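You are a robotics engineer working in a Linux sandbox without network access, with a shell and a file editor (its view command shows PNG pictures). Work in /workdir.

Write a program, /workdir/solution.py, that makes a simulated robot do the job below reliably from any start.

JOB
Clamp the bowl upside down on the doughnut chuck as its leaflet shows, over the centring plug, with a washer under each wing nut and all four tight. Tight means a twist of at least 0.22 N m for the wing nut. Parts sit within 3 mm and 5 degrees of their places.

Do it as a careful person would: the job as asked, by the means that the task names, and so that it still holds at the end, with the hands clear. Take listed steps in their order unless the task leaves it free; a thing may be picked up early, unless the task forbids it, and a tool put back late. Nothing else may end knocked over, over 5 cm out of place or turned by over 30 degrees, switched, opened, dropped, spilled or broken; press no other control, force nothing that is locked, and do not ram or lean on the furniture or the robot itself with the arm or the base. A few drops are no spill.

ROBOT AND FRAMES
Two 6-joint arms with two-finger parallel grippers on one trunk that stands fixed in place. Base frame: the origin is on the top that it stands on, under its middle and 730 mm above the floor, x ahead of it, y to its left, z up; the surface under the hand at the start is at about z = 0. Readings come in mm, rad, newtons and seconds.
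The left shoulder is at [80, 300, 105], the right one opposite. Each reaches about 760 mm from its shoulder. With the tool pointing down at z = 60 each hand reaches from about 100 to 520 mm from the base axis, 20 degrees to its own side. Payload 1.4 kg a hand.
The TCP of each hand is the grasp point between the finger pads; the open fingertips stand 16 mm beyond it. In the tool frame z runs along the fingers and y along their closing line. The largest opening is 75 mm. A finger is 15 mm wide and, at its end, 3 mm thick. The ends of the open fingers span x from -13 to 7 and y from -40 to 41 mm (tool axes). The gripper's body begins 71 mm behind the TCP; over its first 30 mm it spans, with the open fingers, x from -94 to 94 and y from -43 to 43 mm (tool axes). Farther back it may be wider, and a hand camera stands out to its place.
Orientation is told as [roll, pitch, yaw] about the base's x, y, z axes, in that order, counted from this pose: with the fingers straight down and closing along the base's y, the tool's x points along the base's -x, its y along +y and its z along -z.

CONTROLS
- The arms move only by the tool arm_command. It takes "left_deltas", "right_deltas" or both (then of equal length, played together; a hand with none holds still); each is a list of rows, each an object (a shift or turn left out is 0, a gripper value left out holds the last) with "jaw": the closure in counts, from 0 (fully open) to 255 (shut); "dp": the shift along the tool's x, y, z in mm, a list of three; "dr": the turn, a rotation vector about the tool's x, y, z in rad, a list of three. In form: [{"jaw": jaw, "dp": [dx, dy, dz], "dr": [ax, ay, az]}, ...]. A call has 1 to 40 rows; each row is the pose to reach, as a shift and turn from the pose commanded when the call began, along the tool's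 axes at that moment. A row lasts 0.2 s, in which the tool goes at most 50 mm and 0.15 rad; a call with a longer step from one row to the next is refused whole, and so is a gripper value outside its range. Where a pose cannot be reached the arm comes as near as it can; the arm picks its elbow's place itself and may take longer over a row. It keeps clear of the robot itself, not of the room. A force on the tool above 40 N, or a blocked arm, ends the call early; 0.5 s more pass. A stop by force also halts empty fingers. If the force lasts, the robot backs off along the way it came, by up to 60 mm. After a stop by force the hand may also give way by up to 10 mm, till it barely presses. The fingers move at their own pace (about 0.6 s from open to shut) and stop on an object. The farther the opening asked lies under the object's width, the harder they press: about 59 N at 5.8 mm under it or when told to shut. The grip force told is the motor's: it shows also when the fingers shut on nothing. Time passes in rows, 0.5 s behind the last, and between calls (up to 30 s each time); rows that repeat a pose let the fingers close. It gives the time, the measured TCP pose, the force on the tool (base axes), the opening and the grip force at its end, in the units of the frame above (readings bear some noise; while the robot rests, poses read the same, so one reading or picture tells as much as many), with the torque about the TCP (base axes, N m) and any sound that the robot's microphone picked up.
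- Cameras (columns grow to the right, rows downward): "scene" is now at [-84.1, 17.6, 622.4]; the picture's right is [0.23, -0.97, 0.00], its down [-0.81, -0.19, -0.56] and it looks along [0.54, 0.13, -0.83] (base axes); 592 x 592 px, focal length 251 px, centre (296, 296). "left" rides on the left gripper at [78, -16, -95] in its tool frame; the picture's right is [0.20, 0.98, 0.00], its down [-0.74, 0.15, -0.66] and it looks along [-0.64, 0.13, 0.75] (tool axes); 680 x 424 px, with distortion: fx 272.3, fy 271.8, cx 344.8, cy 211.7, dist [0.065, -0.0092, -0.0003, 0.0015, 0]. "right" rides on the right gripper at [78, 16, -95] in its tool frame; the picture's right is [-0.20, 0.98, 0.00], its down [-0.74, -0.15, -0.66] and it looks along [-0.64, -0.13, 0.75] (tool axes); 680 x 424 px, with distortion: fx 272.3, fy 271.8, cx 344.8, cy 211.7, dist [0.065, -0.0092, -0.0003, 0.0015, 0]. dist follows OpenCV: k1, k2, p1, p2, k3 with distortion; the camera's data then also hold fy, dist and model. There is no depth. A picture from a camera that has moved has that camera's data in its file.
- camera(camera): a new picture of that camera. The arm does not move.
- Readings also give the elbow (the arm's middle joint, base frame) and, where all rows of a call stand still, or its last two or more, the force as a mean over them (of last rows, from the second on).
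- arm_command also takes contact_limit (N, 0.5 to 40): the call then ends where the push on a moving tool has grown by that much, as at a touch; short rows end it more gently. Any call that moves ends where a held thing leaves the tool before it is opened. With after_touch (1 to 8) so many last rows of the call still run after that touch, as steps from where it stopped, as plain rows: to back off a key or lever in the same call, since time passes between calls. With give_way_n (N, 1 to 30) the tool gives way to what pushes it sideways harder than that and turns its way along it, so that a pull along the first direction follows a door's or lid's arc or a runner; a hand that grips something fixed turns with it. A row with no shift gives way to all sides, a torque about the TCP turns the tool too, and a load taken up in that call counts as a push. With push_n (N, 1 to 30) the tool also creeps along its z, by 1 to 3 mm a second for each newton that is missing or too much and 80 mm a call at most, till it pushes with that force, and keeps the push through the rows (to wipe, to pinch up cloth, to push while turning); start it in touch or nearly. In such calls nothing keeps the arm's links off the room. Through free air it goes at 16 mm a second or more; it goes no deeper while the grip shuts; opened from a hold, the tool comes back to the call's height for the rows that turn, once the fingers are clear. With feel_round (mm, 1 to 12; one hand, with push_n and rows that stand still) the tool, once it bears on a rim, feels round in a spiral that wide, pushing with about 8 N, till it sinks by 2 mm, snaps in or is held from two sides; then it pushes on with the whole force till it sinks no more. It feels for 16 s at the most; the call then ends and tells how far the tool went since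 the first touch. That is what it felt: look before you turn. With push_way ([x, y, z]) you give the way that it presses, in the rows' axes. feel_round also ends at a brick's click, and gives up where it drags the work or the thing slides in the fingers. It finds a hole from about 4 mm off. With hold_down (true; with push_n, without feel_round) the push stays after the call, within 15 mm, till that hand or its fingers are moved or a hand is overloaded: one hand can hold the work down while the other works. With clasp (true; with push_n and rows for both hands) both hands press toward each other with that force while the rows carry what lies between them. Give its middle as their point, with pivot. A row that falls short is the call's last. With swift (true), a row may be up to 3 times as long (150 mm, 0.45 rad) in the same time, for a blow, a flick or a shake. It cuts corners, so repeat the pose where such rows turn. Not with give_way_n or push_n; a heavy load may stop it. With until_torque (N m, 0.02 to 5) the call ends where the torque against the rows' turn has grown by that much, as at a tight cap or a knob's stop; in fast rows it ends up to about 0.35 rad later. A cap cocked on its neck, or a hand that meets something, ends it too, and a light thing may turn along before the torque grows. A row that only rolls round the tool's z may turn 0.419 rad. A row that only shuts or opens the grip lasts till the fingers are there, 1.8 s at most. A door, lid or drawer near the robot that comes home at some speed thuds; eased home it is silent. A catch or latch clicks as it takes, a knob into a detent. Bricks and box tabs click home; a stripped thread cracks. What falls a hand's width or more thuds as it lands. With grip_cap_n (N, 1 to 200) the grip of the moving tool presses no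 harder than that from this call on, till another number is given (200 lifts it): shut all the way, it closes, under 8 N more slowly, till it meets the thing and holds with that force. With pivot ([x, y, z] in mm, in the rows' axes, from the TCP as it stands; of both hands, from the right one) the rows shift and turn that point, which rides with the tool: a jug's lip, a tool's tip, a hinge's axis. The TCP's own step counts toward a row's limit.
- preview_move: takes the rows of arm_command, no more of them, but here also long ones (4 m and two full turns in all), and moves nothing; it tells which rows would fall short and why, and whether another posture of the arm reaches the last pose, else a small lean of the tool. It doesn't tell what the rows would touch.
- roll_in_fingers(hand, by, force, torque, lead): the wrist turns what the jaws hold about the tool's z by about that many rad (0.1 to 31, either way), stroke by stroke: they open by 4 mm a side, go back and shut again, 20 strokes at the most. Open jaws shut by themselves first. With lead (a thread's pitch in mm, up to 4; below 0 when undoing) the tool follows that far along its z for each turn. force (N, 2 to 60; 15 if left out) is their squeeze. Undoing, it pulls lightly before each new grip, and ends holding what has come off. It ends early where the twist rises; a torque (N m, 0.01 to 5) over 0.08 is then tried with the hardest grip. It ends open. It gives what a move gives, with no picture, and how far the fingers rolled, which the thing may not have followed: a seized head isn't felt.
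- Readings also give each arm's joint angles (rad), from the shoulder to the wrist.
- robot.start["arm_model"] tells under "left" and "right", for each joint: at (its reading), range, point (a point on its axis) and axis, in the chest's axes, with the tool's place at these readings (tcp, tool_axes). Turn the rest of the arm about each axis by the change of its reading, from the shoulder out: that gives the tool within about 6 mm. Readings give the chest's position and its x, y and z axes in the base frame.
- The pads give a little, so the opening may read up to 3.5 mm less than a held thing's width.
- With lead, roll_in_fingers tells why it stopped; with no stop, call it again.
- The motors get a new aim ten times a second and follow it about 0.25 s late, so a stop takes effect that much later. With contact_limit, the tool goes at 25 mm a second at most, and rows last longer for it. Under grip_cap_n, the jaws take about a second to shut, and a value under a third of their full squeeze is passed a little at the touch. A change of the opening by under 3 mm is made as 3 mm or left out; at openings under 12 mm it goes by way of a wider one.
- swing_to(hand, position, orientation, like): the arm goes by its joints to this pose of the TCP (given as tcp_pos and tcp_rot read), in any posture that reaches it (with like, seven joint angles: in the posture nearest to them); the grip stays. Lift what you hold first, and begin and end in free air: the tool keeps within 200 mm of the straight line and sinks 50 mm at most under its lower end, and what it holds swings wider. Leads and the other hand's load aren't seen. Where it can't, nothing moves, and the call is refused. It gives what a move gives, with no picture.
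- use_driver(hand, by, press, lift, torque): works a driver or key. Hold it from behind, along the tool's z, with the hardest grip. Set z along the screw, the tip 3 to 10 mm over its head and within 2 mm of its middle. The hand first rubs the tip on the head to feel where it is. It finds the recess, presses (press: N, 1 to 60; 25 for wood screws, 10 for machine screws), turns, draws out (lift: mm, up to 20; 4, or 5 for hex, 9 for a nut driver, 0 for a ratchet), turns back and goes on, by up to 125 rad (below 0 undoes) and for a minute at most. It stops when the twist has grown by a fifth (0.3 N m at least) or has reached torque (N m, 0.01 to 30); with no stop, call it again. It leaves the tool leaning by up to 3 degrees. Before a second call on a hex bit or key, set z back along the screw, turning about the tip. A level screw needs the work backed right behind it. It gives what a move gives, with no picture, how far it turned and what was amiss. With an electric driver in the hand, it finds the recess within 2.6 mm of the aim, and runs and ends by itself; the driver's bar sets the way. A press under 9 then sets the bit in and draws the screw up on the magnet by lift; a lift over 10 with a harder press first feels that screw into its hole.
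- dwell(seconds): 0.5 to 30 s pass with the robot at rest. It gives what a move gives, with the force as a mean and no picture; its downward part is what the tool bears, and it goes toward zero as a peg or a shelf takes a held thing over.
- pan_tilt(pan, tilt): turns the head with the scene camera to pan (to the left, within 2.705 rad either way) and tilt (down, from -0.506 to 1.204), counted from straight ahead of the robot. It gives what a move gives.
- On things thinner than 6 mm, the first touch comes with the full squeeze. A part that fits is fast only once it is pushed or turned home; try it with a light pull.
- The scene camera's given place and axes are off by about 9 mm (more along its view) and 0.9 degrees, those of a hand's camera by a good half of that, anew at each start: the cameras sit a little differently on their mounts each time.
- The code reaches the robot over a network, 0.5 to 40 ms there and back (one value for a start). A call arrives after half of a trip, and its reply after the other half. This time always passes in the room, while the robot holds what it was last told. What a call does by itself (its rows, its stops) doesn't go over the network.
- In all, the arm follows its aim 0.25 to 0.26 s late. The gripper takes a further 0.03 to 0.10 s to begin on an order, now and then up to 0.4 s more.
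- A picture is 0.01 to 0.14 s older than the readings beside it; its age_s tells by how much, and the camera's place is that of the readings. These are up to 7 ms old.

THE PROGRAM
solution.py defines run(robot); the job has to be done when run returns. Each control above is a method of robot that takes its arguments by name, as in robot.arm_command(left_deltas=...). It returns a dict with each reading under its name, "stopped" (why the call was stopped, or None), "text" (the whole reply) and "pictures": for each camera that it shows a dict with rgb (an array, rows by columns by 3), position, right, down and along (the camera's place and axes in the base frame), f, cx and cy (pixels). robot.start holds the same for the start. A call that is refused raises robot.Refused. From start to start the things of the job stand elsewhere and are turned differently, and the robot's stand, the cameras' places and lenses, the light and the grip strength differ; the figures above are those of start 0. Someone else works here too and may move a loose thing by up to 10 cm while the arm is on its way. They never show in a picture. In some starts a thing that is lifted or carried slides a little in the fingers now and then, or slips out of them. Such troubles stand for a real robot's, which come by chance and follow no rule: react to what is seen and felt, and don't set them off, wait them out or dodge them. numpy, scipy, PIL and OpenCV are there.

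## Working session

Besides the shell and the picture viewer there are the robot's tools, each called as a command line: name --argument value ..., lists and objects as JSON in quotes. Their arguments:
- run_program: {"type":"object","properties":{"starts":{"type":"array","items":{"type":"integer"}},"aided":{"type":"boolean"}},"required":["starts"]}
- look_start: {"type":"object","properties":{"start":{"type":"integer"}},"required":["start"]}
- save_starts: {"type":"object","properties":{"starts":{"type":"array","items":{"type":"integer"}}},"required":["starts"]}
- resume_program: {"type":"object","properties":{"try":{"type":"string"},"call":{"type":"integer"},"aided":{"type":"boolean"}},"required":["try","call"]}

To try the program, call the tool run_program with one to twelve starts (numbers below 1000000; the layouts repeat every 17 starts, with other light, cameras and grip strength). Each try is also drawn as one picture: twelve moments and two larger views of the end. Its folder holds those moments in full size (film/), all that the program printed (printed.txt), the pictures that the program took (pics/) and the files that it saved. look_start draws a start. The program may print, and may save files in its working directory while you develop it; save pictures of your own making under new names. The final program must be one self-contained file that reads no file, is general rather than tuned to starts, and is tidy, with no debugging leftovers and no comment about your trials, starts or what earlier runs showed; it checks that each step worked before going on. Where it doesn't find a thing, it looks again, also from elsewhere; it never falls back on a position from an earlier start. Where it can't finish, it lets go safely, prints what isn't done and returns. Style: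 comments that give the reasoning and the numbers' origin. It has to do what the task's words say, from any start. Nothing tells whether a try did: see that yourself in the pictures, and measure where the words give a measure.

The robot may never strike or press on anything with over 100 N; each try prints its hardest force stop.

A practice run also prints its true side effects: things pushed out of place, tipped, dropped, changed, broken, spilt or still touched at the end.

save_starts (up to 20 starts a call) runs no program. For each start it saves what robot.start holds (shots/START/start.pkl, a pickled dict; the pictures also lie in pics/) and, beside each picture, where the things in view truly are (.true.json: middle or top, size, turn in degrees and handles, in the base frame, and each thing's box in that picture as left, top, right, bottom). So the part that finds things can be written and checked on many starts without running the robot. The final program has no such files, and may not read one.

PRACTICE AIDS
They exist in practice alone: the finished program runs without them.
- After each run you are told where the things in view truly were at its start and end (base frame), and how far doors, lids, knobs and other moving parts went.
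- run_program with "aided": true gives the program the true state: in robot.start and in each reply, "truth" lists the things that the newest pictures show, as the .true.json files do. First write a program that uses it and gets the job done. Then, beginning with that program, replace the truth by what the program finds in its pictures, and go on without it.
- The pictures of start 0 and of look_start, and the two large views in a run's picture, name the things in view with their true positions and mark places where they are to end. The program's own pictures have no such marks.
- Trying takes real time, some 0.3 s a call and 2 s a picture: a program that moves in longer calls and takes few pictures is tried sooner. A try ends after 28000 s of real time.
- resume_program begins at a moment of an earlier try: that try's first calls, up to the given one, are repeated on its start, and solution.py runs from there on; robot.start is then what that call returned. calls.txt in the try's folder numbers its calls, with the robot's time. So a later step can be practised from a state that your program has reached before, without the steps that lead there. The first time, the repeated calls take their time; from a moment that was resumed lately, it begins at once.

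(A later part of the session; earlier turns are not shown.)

run_program --starts '[248,249,250,251]'

```text
start 248: the program ran to its end; ended at 2015 s after 1028 calls; force stops 0; side effects: none; picture: runs/082_start248/film.png
truly, at the start (base frame, mm): centring plug middle [153.0, -88.0, 13.0], turned -59.0 degrees; turned bowl middle [311.0, -406.0, 28.0], turned 10.0 degrees; plywood clamp ring middle [561.0, 319.0, 16.0], turned 178.0 degrees; steel washer middle [269.0, 390.0, 19.0], turned -97.0 degrees; steel washer middle [263.0, 335.0, 19.0], turned -97.0 degrees; steel washer middle [256.0, 279.0, 19.0], turned -97.0 degrees; steel washer middle [250.0, 223.0, 19.0], turned -97.0 degrees; wing nut middle [233.0, 458.0, 6.0], turned -46.0 degrees; wing nut middle [283.0, 461.0, 6.0], turned 114.0 degrees; wing nut middle [172.0, 224.0, 6.0], turned -38.0 degrees; wing nut middle [530.0, 135.0, 6.0], turned 174.0 degrees; chuck leaflet middle [575.0, -366.0, 133.0], turned -79.0 degrees; long peg board middle [283.0, 304.0, 11.0], turned -97.0 degrees; turned spindle middle [413.0, -700.0, 21.0], turned -90.0 degrees; acorn finial middle [267.0, -686.0, 13.0], turned -90.0 degrees
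truly, at the end (base frame, mm): turned bowl middle [356.0, -136.0, 76.0], turned 70.0 degrees; plywood clamp ring middle [355.0, -136.0, 86.0], turned 90.0 degrees; steel washer middle [299.0, -79.0, 93.0], turned -166.0 degrees; steel washer middle [412.0, -79.0, 93.0], turned -105.0 degrees; steel washer middle [412.0, -192.0, 93.0], turned -155.0 degrees; steel washer middle [299.0, -192.0, 92.0], turned -135.0 degrees; wing nut middle [412.0, -78.0, 105.0], turned 82.0 degrees; wing nut middle [298.0, -78.0, 104.0], turned -168.0 degrees; wing nut middle [298.0, -192.0, 104.0], turned 126.0 degrees; wing nut middle [412.0, -192.0, 104.0], turned 58.0 degrees; long peg board middle [282.0, 304.0, 11.0], turned -96.0 degrees
Done: finding the chuck.
Done: calibrating the left arm.
Done: calibrating the right arm.
Done: fitting the plug.
Done: fitting the bowl.
Done: fitting the ring.
Done: fitting washer 1.
Done: fitting washer 2.
Done: fitting washer 3.
Done: fitting washer 4.
Setback: the fingers closed to 0 mm on the wing nut.
Setback: the wing nut is not where it was.
Done: fitting the wing nuts.
Done: tightening the wing nuts.
Done: taking the hands away.
The bowl is clamped and all four wing nuts are tight.

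start 249: the program ran to its end; ended at 1942 s after 1016 calls; force stops 0; side effects: none; picture: runs/082_start249/film.png
truly, at the start (base frame, mm): centring plug middle [109.0, -577.0, 13.0], turned 112.0 degrees; turned bowl middle [365.0, -604.0, 28.0], turned -82.0 degrees; plywood clamp ring middle [481.0, 235.0, 18.0], turned 156.0 degrees; steel washer middle [98.0, 162.0, 19.0], turned -58.0 degrees; steel washer middle [128.0, 115.0, 19.0], turned -58.0 degrees; steel washer middle [158.0, 68.0, 19.0], turned -58.0 degrees; steel washer middle [188.0, 20.0, 19.0], turned -58.0 degrees; wing nut middle [159.0, -138.0, 6.0], turned -45.0 degrees; wing nut middle [217.0, -179.0, 6.0], turned -70.0 degrees; wing nut middle [218.0, -94.0, 6.0], turned 118.0 degrees; wing nut middle [443.0, -107.0, 6.0], turned -161.0 degrees; ring rest middle [468.0, 129.0, 8.0], turned -96.0 degrees; chuck leaflet middle [584.0, -510.0, 133.0], turned -90.0 degrees; long peg board middle [163.0, 104.0, 11.0], turned -58.0 degrees
truly, at the end (base frame, mm): turned bowl middle [305.0, -386.0, 76.0], turned -66.0 degrees; plywood clamp ring middle [305.0, -386.0, 86.0], turned 0.0 degrees; steel washer middle [248.0, -329.0, 92.0], turned -30.0 degrees; steel washer middle [361.0, -329.0, 93.0], turned -150.0 degrees; wing nut middle [362.0, -328.0, 104.0], turned 107.0 degrees; wing nut middle [248.0, -442.0, 104.0], turned 160.0 degrees; wing nut middle [248.0, -328.0, 104.0], turned -76.0 degrees; wing nut middle [362.0, -442.0, 105.0], turned 175.0 degrees; long peg board middle [163.0, 104.0, 11.0], turned -58.0 degrees
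Done: finding the chuck.
Done: calibrating the left arm.
Done: calibrating the right arm.
Done: fitting the plug.
Done: fitting the bowl.
Setback: the right arm stopped short (out of reach).
Done: fitting the ring.
Done: fitting washer 1.
Done: fitting washer 2.
Done: fitting washer 3.
Done: fitting washer 4.
Done: fitting the wing nuts.
Done: tightening the wing nuts.
Done: taking the hands away.
The bowl is clamped and all four wing nuts are tight.

start 250: the program ran to its end; ended at 1877 s after 960 calls; force stops 0; side effects: none; picture: runs/082_start250/film.png
truly, at the start (base frame, mm): centring plug middle [256.0, -329.0, 13.0], turned -101.0 degrees; turned bowl middle [418.0, -280.0, 28.0], turned -83.0 degrees; plywood clamp ring middle [506.0, 214.0, 22.0], turned -126.0 degrees; steel washer middle [268.0, 420.0, 19.0], turned -86.0 degrees; steel washer middle [271.0, 364.0, 19.0], turned -86.0 degrees; steel washer middle [275.0, 308.0, 19.0], turned -86.0 degrees; steel washer middle [279.0, 253.0, 19.0], turned -86.0 degrees; wing nut middle [160.0, 138.0, 6.0], turned -58.0 degrees; wing nut middle [336.0, 301.0, 13.0], turned 45.0 degrees; wing nut middle [159.0, 18.0, 6.0], turned 4.0 degrees; ring rest middle [484.0, 243.0, 8.0], turned -59.0 degrees; long peg board middle [297.0, 338.0, 11.0], turned -86.0 degrees; chuck leaflet middle [621.0, -247.0, 133.0], turned -89.0 degrees; turned spindle middle [413.0, -700.0, 21.0], turned -90.0 degrees; acorn finial middle [267.0, -686.0, 13.0], turned -90.0 degrees
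truly, at the end (base frame, mm): turned bowl middle [355.0, -136.0, 76.0], turned -9.0 degrees; plywood clamp ring middle [355.0, -136.0, 86.0], turned -180.0 degrees; steel washer middle [298.0, -192.0, 93.0], turned -120.0 degrees; steel washer middle [298.0, -79.0, 93.0], turned -149.0 degrees; steel washer middle [411.0, -79.0, 93.0], turned -75.0 degrees; steel washer middle [411.0, -192.0, 93.0], turned -135.0 degrees; wing nut middle [298.0, -78.0, 104.0], turned -41.0 degrees; wing nut middle [298.0, -192.0, 104.0], turned -66.0 degrees; wing nut middle [412.0, -192.0, 104.0], turned -72.0 degrees; wing nut middle [412.0, -78.0, 104.0], turned -167.0 degrees; long peg board middle [295.0, 338.0, 11.0], turned -86.0 degrees
Done: finding the chuck.
Done: calibrating the left arm.
Done: calibrating the right arm.
Done: fitting the plug.
Done: fitting the bowl.
Done: fitting the ring.
Done: fitting washer 1.
Done: fitting washer 2.
Done: fitting washer 3.
Done: fitting washer 4.
Done: fitting the wing nuts.
Setback: the fingers have slipped off the wing nut.
Setback: the fingers closed to 5 mm on the wing nut.
Done: tightening the wing nuts.
Done: taking the hands away.
The bowl is clamped and all four wing nuts are tight.

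start 251: the program ran to its end; ended at 3099 s after 1912 calls; force stops 0; side effects: none; picture: runs/082_start251/film.png
truly, at the start (base frame, mm): centring plug middle [391.0, -522.0, 13.0], turned -48.0 degrees; turned bowl middle [740.0, -466.0, 28.0], turned 37.0 degrees; plywood clamp ring middle [399.0, 88.0, 6.0], turned -56.0 degrees; steel washer middle [47.0, -152.0, 19.0], turned -21.0 degrees; steel washer middle [99.0, -172.0, 19.0], turned -21.0 degrees; steel washer middle [152.0, -192.0, 19.0], turned -21.0 degrees; steel washer middle [204.0, -212.0, 19.0], turned -21.0 degrees; wing nut middle [309.0, -45.0, 6.0], turned -10.0 degrees; wing nut middle [178.0, 22.0, 6.0], turned 162.0 degrees; wing nut middle [462.0, -105.0, 6.0], turned -178.0 degrees; wing nut middle [289.0, -112.0, 6.0], turned 39.0 degrees; ring rest middle [238.0, 201.0, 8.0], turned -60.0 degrees; long peg board middle [134.0, -159.0, 11.0], turned -21.0 degrees; chuck leaflet middle [773.0, -160.0, 133.0], turned -45.0 degrees
truly, at the end (base frame, mm): turned bowl middle [488.0, -268.0, 76.0], turned 66.0 degrees; plywood clamp ring middle [488.0, -268.0, 86.0], turned -135.0 degrees; steel washer middle [568.0, -268.0, 93.0], turned 50.0 degrees; steel washer middle [487.0, -349.0, 93.0], turned -179.0 degrees; steel washer middle [407.0, -269.0, 93.0], turned 105.0 degrees; steel washer middle [487.0, -189.0, 93.0], turned -166.0 degrees; wing nut middle [488.0, -189.0, 104.0], turned -19.0 degrees; wing nut middle [488.0, -349.0, 105.0], turned -172.0 degrees; wing nut middle [568.0, -269.0, 104.0], turned -14.0 degrees; wing nut middle [408.0, -269.0, 104.0], turned -110.0 degrees; ring rest middle [238.0, 201.0, 8.0], turned -60.0 degrees
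Done: finding the chuck.
Done: calibrating the left arm.
Done: calibrating the right arm.
Setback: no way to bring the plug to its place.
Done: fitting the plug.
Done: fitting the bowl.
Done: fitting the ring.
Done: fitting washer 1.
Done: fitting washer 2.
Done: fitting washer 3.
Done: fitting washer 4.
Done: fitting the wing nuts.
Setback: the fingers closed to 0 mm on the wing nut.
Setback: the fingers have slipped off the wing nut.
Setback: the fingers have slipped off the wing nut.
Setback: the fingers have slipped off the wing nut.
Setback: the fingers have slipped off the wing nut.
Setback: the fingers have slipped off the wing nut.
Setback: the fingers have slipped off the wing nut.
Setback: the fingers have slipped off the wing nut.
Setback: the fingers have slipped off the wing nut.
Setback: the fingers have slipped off the wing nut.
Setback: the fingers have slipped off the wing nut.
Setback: the fingers have slipped off the wing nut.
Setback: the fingers have slipped off the wing nut.
Setback: the fingers have slipped off the wing nut.
Setback: the fingers have slipped off the wing nut.
Setback: the fingers have slipped off the wing nut.
Setback: the fingers have slipped off the wing nut.
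Setback: the fingers have slipped off the wing nut.
Setback: the fingers have slipped off the wing nut.
Setback: the fingers have slipped off the wing nut.
Setback: the fingers have slipped off the wing nut.
Setback: the fingers have slipped off the wing nut.
Done: tightening the wing nuts.
Done: taking the hands away.
The bowl is clamped and all four wing nuts are tight.
```

```bash
cd /workdir && cmp solution.py solution_final_v10.py && echo same && python3 -m py_compile solution.py && echo compiles && wc -l solution.py && grep -nE "open\(|pickle|truth|imwrite|\.save\(|np\.load|start [0-9]+|layout" solution.py | head -20; python3 pe.py 082_start248 082_start249 082_start250 082_start251; ls -la view/c.png
```

```text
same
compiles
2614 solution.py
644:    def open(self, opening):
878:            arm.open(min(opening, arm.opening))
880:            return arm.open(opening)
1940:            arm.open(leg.opening)
1969:        arm.open(opening)
2458:                arm.open(opening)
-rw-r--r-- 1 agent agent 1013050 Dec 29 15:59 view/c.png
```

```bash
cd /workdir && for d in $(find . -maxdepth 3 -type d -name "082_start*" | sort); do echo "== $d"; ls $d; tail -n 14 $d/printed.txt; done
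```

```text
== ./runs/082_start248
calls.txt
film
film.png
pics
printed.txt
solution.py
Done: calibrating the right arm.
Done: fitting the plug.
Done: fitting the bowl.
Done: fitting the ring.
Done: fitting washer 1.
Done: fitting washer 2.
Done: fitting washer 3.
Done: fitting washer 4.
Setback: the fingers closed to 0 mm on the wing nut.
Setback: the wing nut is not where it was.
Done: fitting the wing nuts.
Done: tightening the wing nuts.
Done: taking the hands away.
The bowl is clamped and all four wing nuts are tight.
== ./runs/082_start249
calls.txt
film
film.png
pics
printed.txt
solution.py
Done: calibrating the left arm.
Done: calibrating the right arm.
Done: fitting the plug.
Done: fitting the bowl.
Setback: the right arm stopped short (out of reach).
Done: fitting the ring.
Done: fitting washer 1.
Done: fitting washer 2.
Done: fitting washer 3.
Done: fitting washer 4.
Done: fitting the wing nuts.
Done: tightening the wing nuts.
Done: taking the hands away.
The bowl is clamped and all four wing nuts are tight.
== ./runs/082_start250
calls.txt
film
film.png
pics
printed.txt
solution.py
Done: calibrating the right arm.
Done: fitting the plug.
Done: fitting the bowl.
Done: fitting the ring.
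Done: fitting washer 1.
Done: fitting washer 2.
Done: fitting washer 3.
Done: fitting washer 4.
Done: fitting the wing nuts.
Setback: the fingers have slipped off the wing nut.
Setback: the fingers closed to 5 mm on the wing nut.
Done: tightening the wing nuts.
Done: taking the hands away.
The bowl is clamped and all four wing nuts are tight.
== ./runs/082_start251
calls.txt
film
film.png
pics
printed.txt
solution.py
Setback: the fingers have slipped off the wing nut.
Setback: the fingers have slipped off the wing nut.
Setback: the fingers have slipped off the wing nut.
Setback: the fingers have slipped off the wing nut.
Setback: the fingers have slipped off the wing nut.
Setback: the fingers have slipped off the wing nut.
Setback: the fingers have slipped off the wing nut.
Setback: the fingers have slipped off the wing nut.
Setback: the fingers have slipped off the wing nut.
Setback: the fingers have slipped off the wing nut.
Setback: the fingers have slipped off the wing nut.
Done: tightening the wing nuts.
Done: taking the hands away.
The bowl is clamped and all four wing nuts are tight.
```

View /workdir/view/c.png

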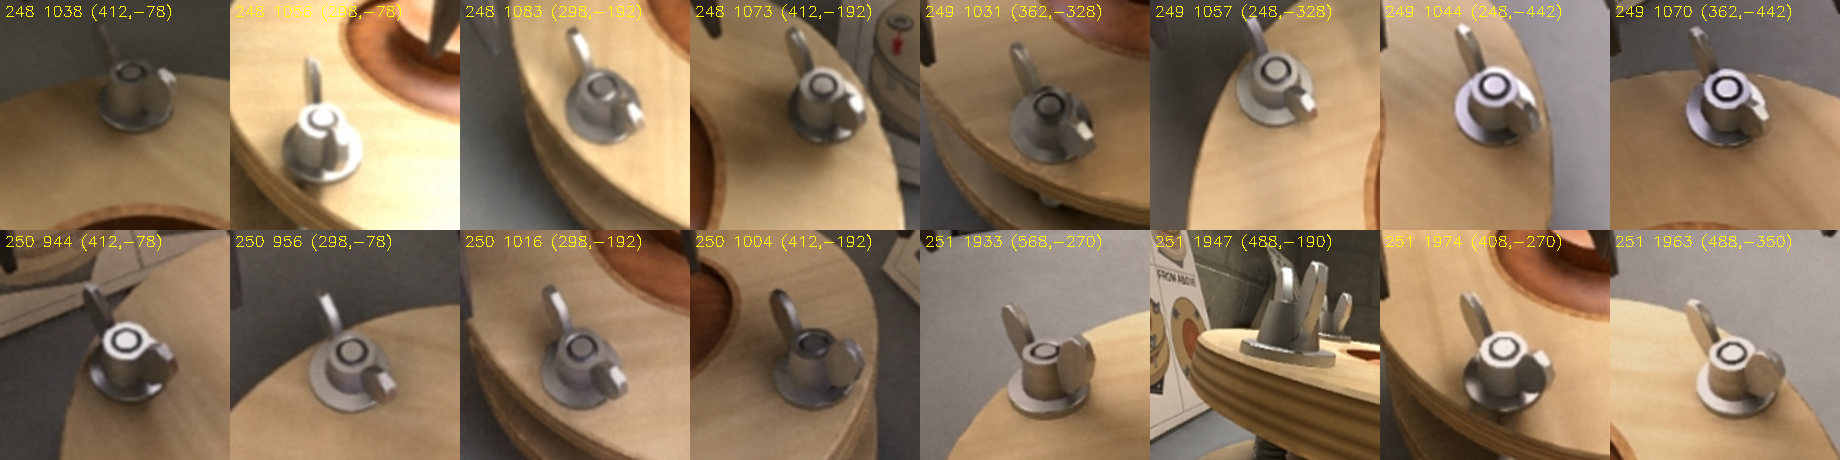

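View /workdir/runs/082_start251/film.png

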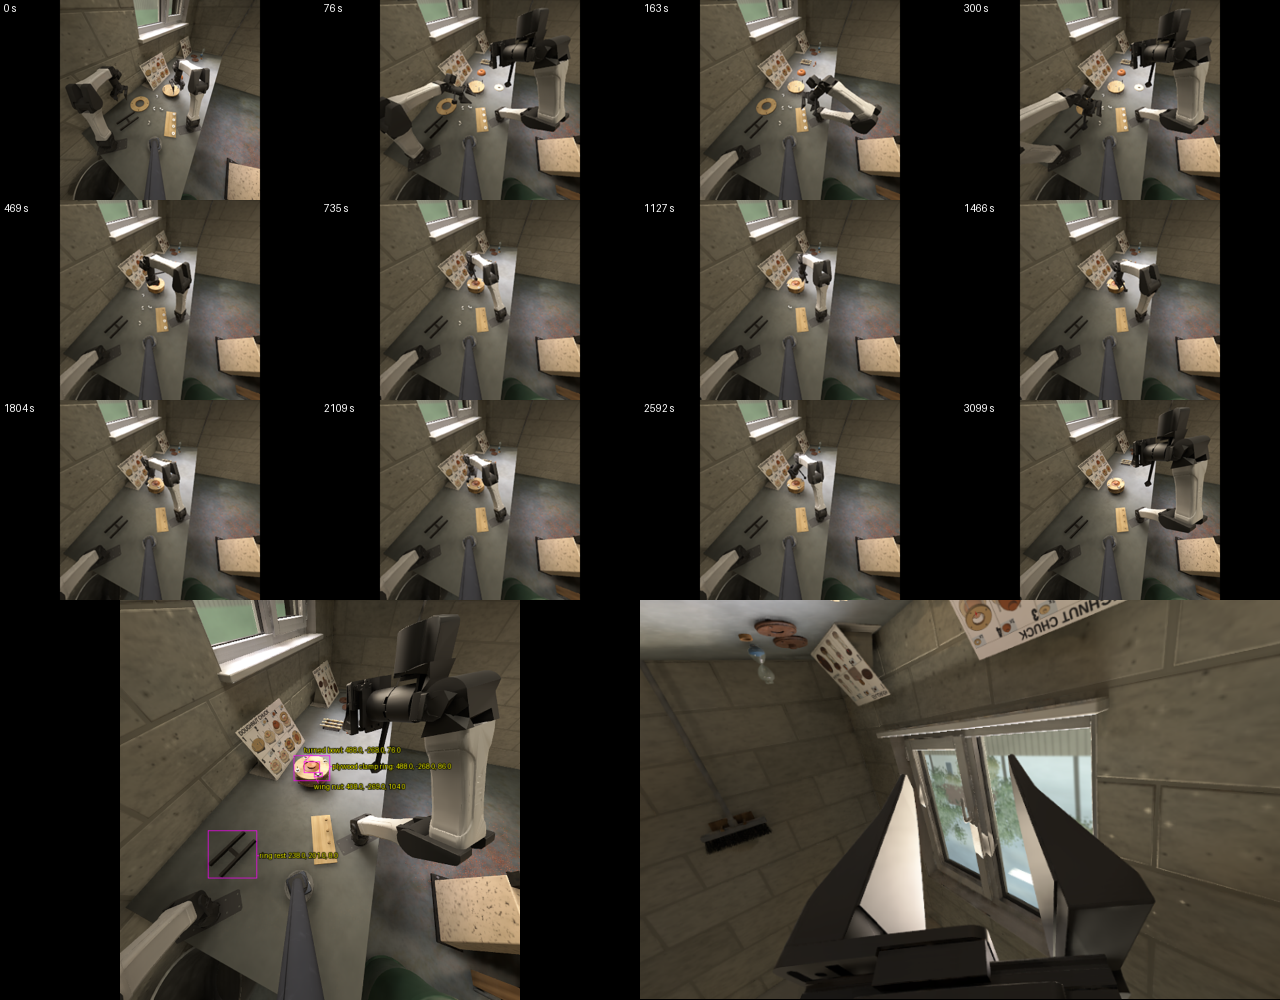

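```bash
cd /workdir && for s in 212 213 214 215 216 231 248 249 250 251; do d=$(ls -d runs/*_start$s | tail -1); echo "== $d: $(tail -n 1 $d/printed.txt)"; grep -i "setback" $d/printed.txt | sort | uniq -c; done
```

```text
== runs/079_start212: The bowl is clamped and all four wing nuts are tight.
      1 Setback: the left arm stopped short (stopped in row 4 (left hand): the held thing left the tool; the commanded pose is now the measured one).
== runs/079_start213: The bowl is clamped and all four wing nuts are tight.
      1 Setback: the fingers closed to 0 mm on the wing nut.
      1 Setback: the right arm stopped short (stopped in row 12 (right hand): the held thing left the tool; the commanded pose is now the measured one).
      1 Setback: the wing nut is not where it was.
== runs/079_start214: The bowl is clamped and all four wing nuts are tight.
      4 Setback: the fingers closed to 0 mm on the wing nut.
== runs/079_start215: The bowl is clamped and all four wing nuts are tight.
== runs/080_start216: The bowl is clamped and all four wing nuts are tight.
      1 Setback: the fingers have slipped off the wing nut.
== runs/081_start231: head pan, tilt: [-0.449, 0.949]
== runs/082_start248: The bowl is clamped and all four wing nuts are tight.
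      1 Setback: the fingers closed to 0 mm on the wing nut.
      1 Setback: the wing nut is not where it was.
== runs/082_start249: The bowl is clamped and all four wing nuts are tight.
      1 Setback: the right arm stopped short (out of reach).
== runs/082_start250: The bowl is clamped and all four wing nuts are tight.
      1 Setback: the fingers closed to 5 mm on the wing nut.
      1 Setback: the fingers have slipped off the wing nut.
== runs/082_start251: The bowl is clamped and all four wing nuts are tight.
      1 Setback: no way to bring the plug to its place.
      1 Setback: the fingers closed to 0 mm on the wing nut.
     21 Setback: the fingers have slipped off the wing nut.
```

```bash
cd /workdir && ls -d runs/07[5-9]_* runs/08*; for d in runs/*_start231; do echo "== $d"; wc -l $d/solution.py $d/calls.txt; md5sum $d/solution.py; grep -iE "setback|Done:|clamped|not done" $d/printed.txt | cut -c1-160; echo "-- head"; head -n 5 $d/printed.txt | cut -c1-200; done; echo; md5sum runs/079_start212/solution.py runs/080_start216/solution.py runs/082_start248/solution.py solution.py; echo; head -n 40 runs/081_start231/solution.py | cut -c1-160
```

```text
runs/075_start107
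runs/075_start68
runs/076_start200
runs/076_start201
runs/076_start202
runs/076_start203
runs/077_start204
runs/077_start205
runs/077_start206
runs/077_start207
runs/077_start208
runs/077_start209
runs/078_start107
runs/079_start210
runs/079_start211
runs/079_start212
runs/079_start213
runs/079_start214
runs/079_start215
runs/080_start216
runs/080_start231
runs/081_start231
runs/082_start248
runs/082_start249
runs/082_start250
runs/082_start251
== runs/080_start231
  2612 runs/080_start231/solution.py
   964 runs/080_start231/calls.txt
  3576 total
192ebc060efb3b308662d9db720546f6  runs/080_start231/solution.py
Done: finding the chuck.
Done: calibrating the left arm.
Done: calibrating the right arm.
Done: fitting the plug.
Done: fitting the bowl.
Done: fitting the ring.
Done: fitting washer 1.
Done: fitting washer 2.
Done: fitting washer 3.
Done: fitting washer 4.
Setback: the fingers closed to 0 mm on the wing nut.
Setback: the fingers closed to 0 mm on the wing nut.
Done: fitting the wing nuts.
Done: tightening the wing nuts.
Done: taking the hands away.
The bowl is clamped and all four wing nuts are tight.
-- head
Done: finding the chuck.
Done: calibrating the left arm.
Done: calibrating the right arm.
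Done: fitting the plug.
Done: fitting the bowl.
== runs/081_start231
   4 runs/081_start231/solution.py
 410 runs/081_start231/calls.txt
 414 total
694c53ecc62ef3d461584ddcab25854d  runs/081_start231/solution.py
-- head
time_s: 902.8
left_tcp_pos: [244.2, 300.4, 409.8]
left_tcp_rot: [0.0, -1.147, 0.004]
left_wrist_force: [0.7, -0.2, -1.1]
left_moment: [-0.02, -0.02, 0.0]

192ebc060efb3b308662d9db720546f6  runs/079_start212/solution.py
192ebc060efb3b308662d9db720546f6  runs/080_start216/solution.py
005969e65929bcf8d0d864dbcf3b4da1  runs/082_start248/solution.py
005969e65929bcf8d0d864dbcf3b4da1  solution.py

def run(robot):
    print(robot.start["text"][:1500])
    robot.camera(camera="right")
    robot.camera(camera="left")
```

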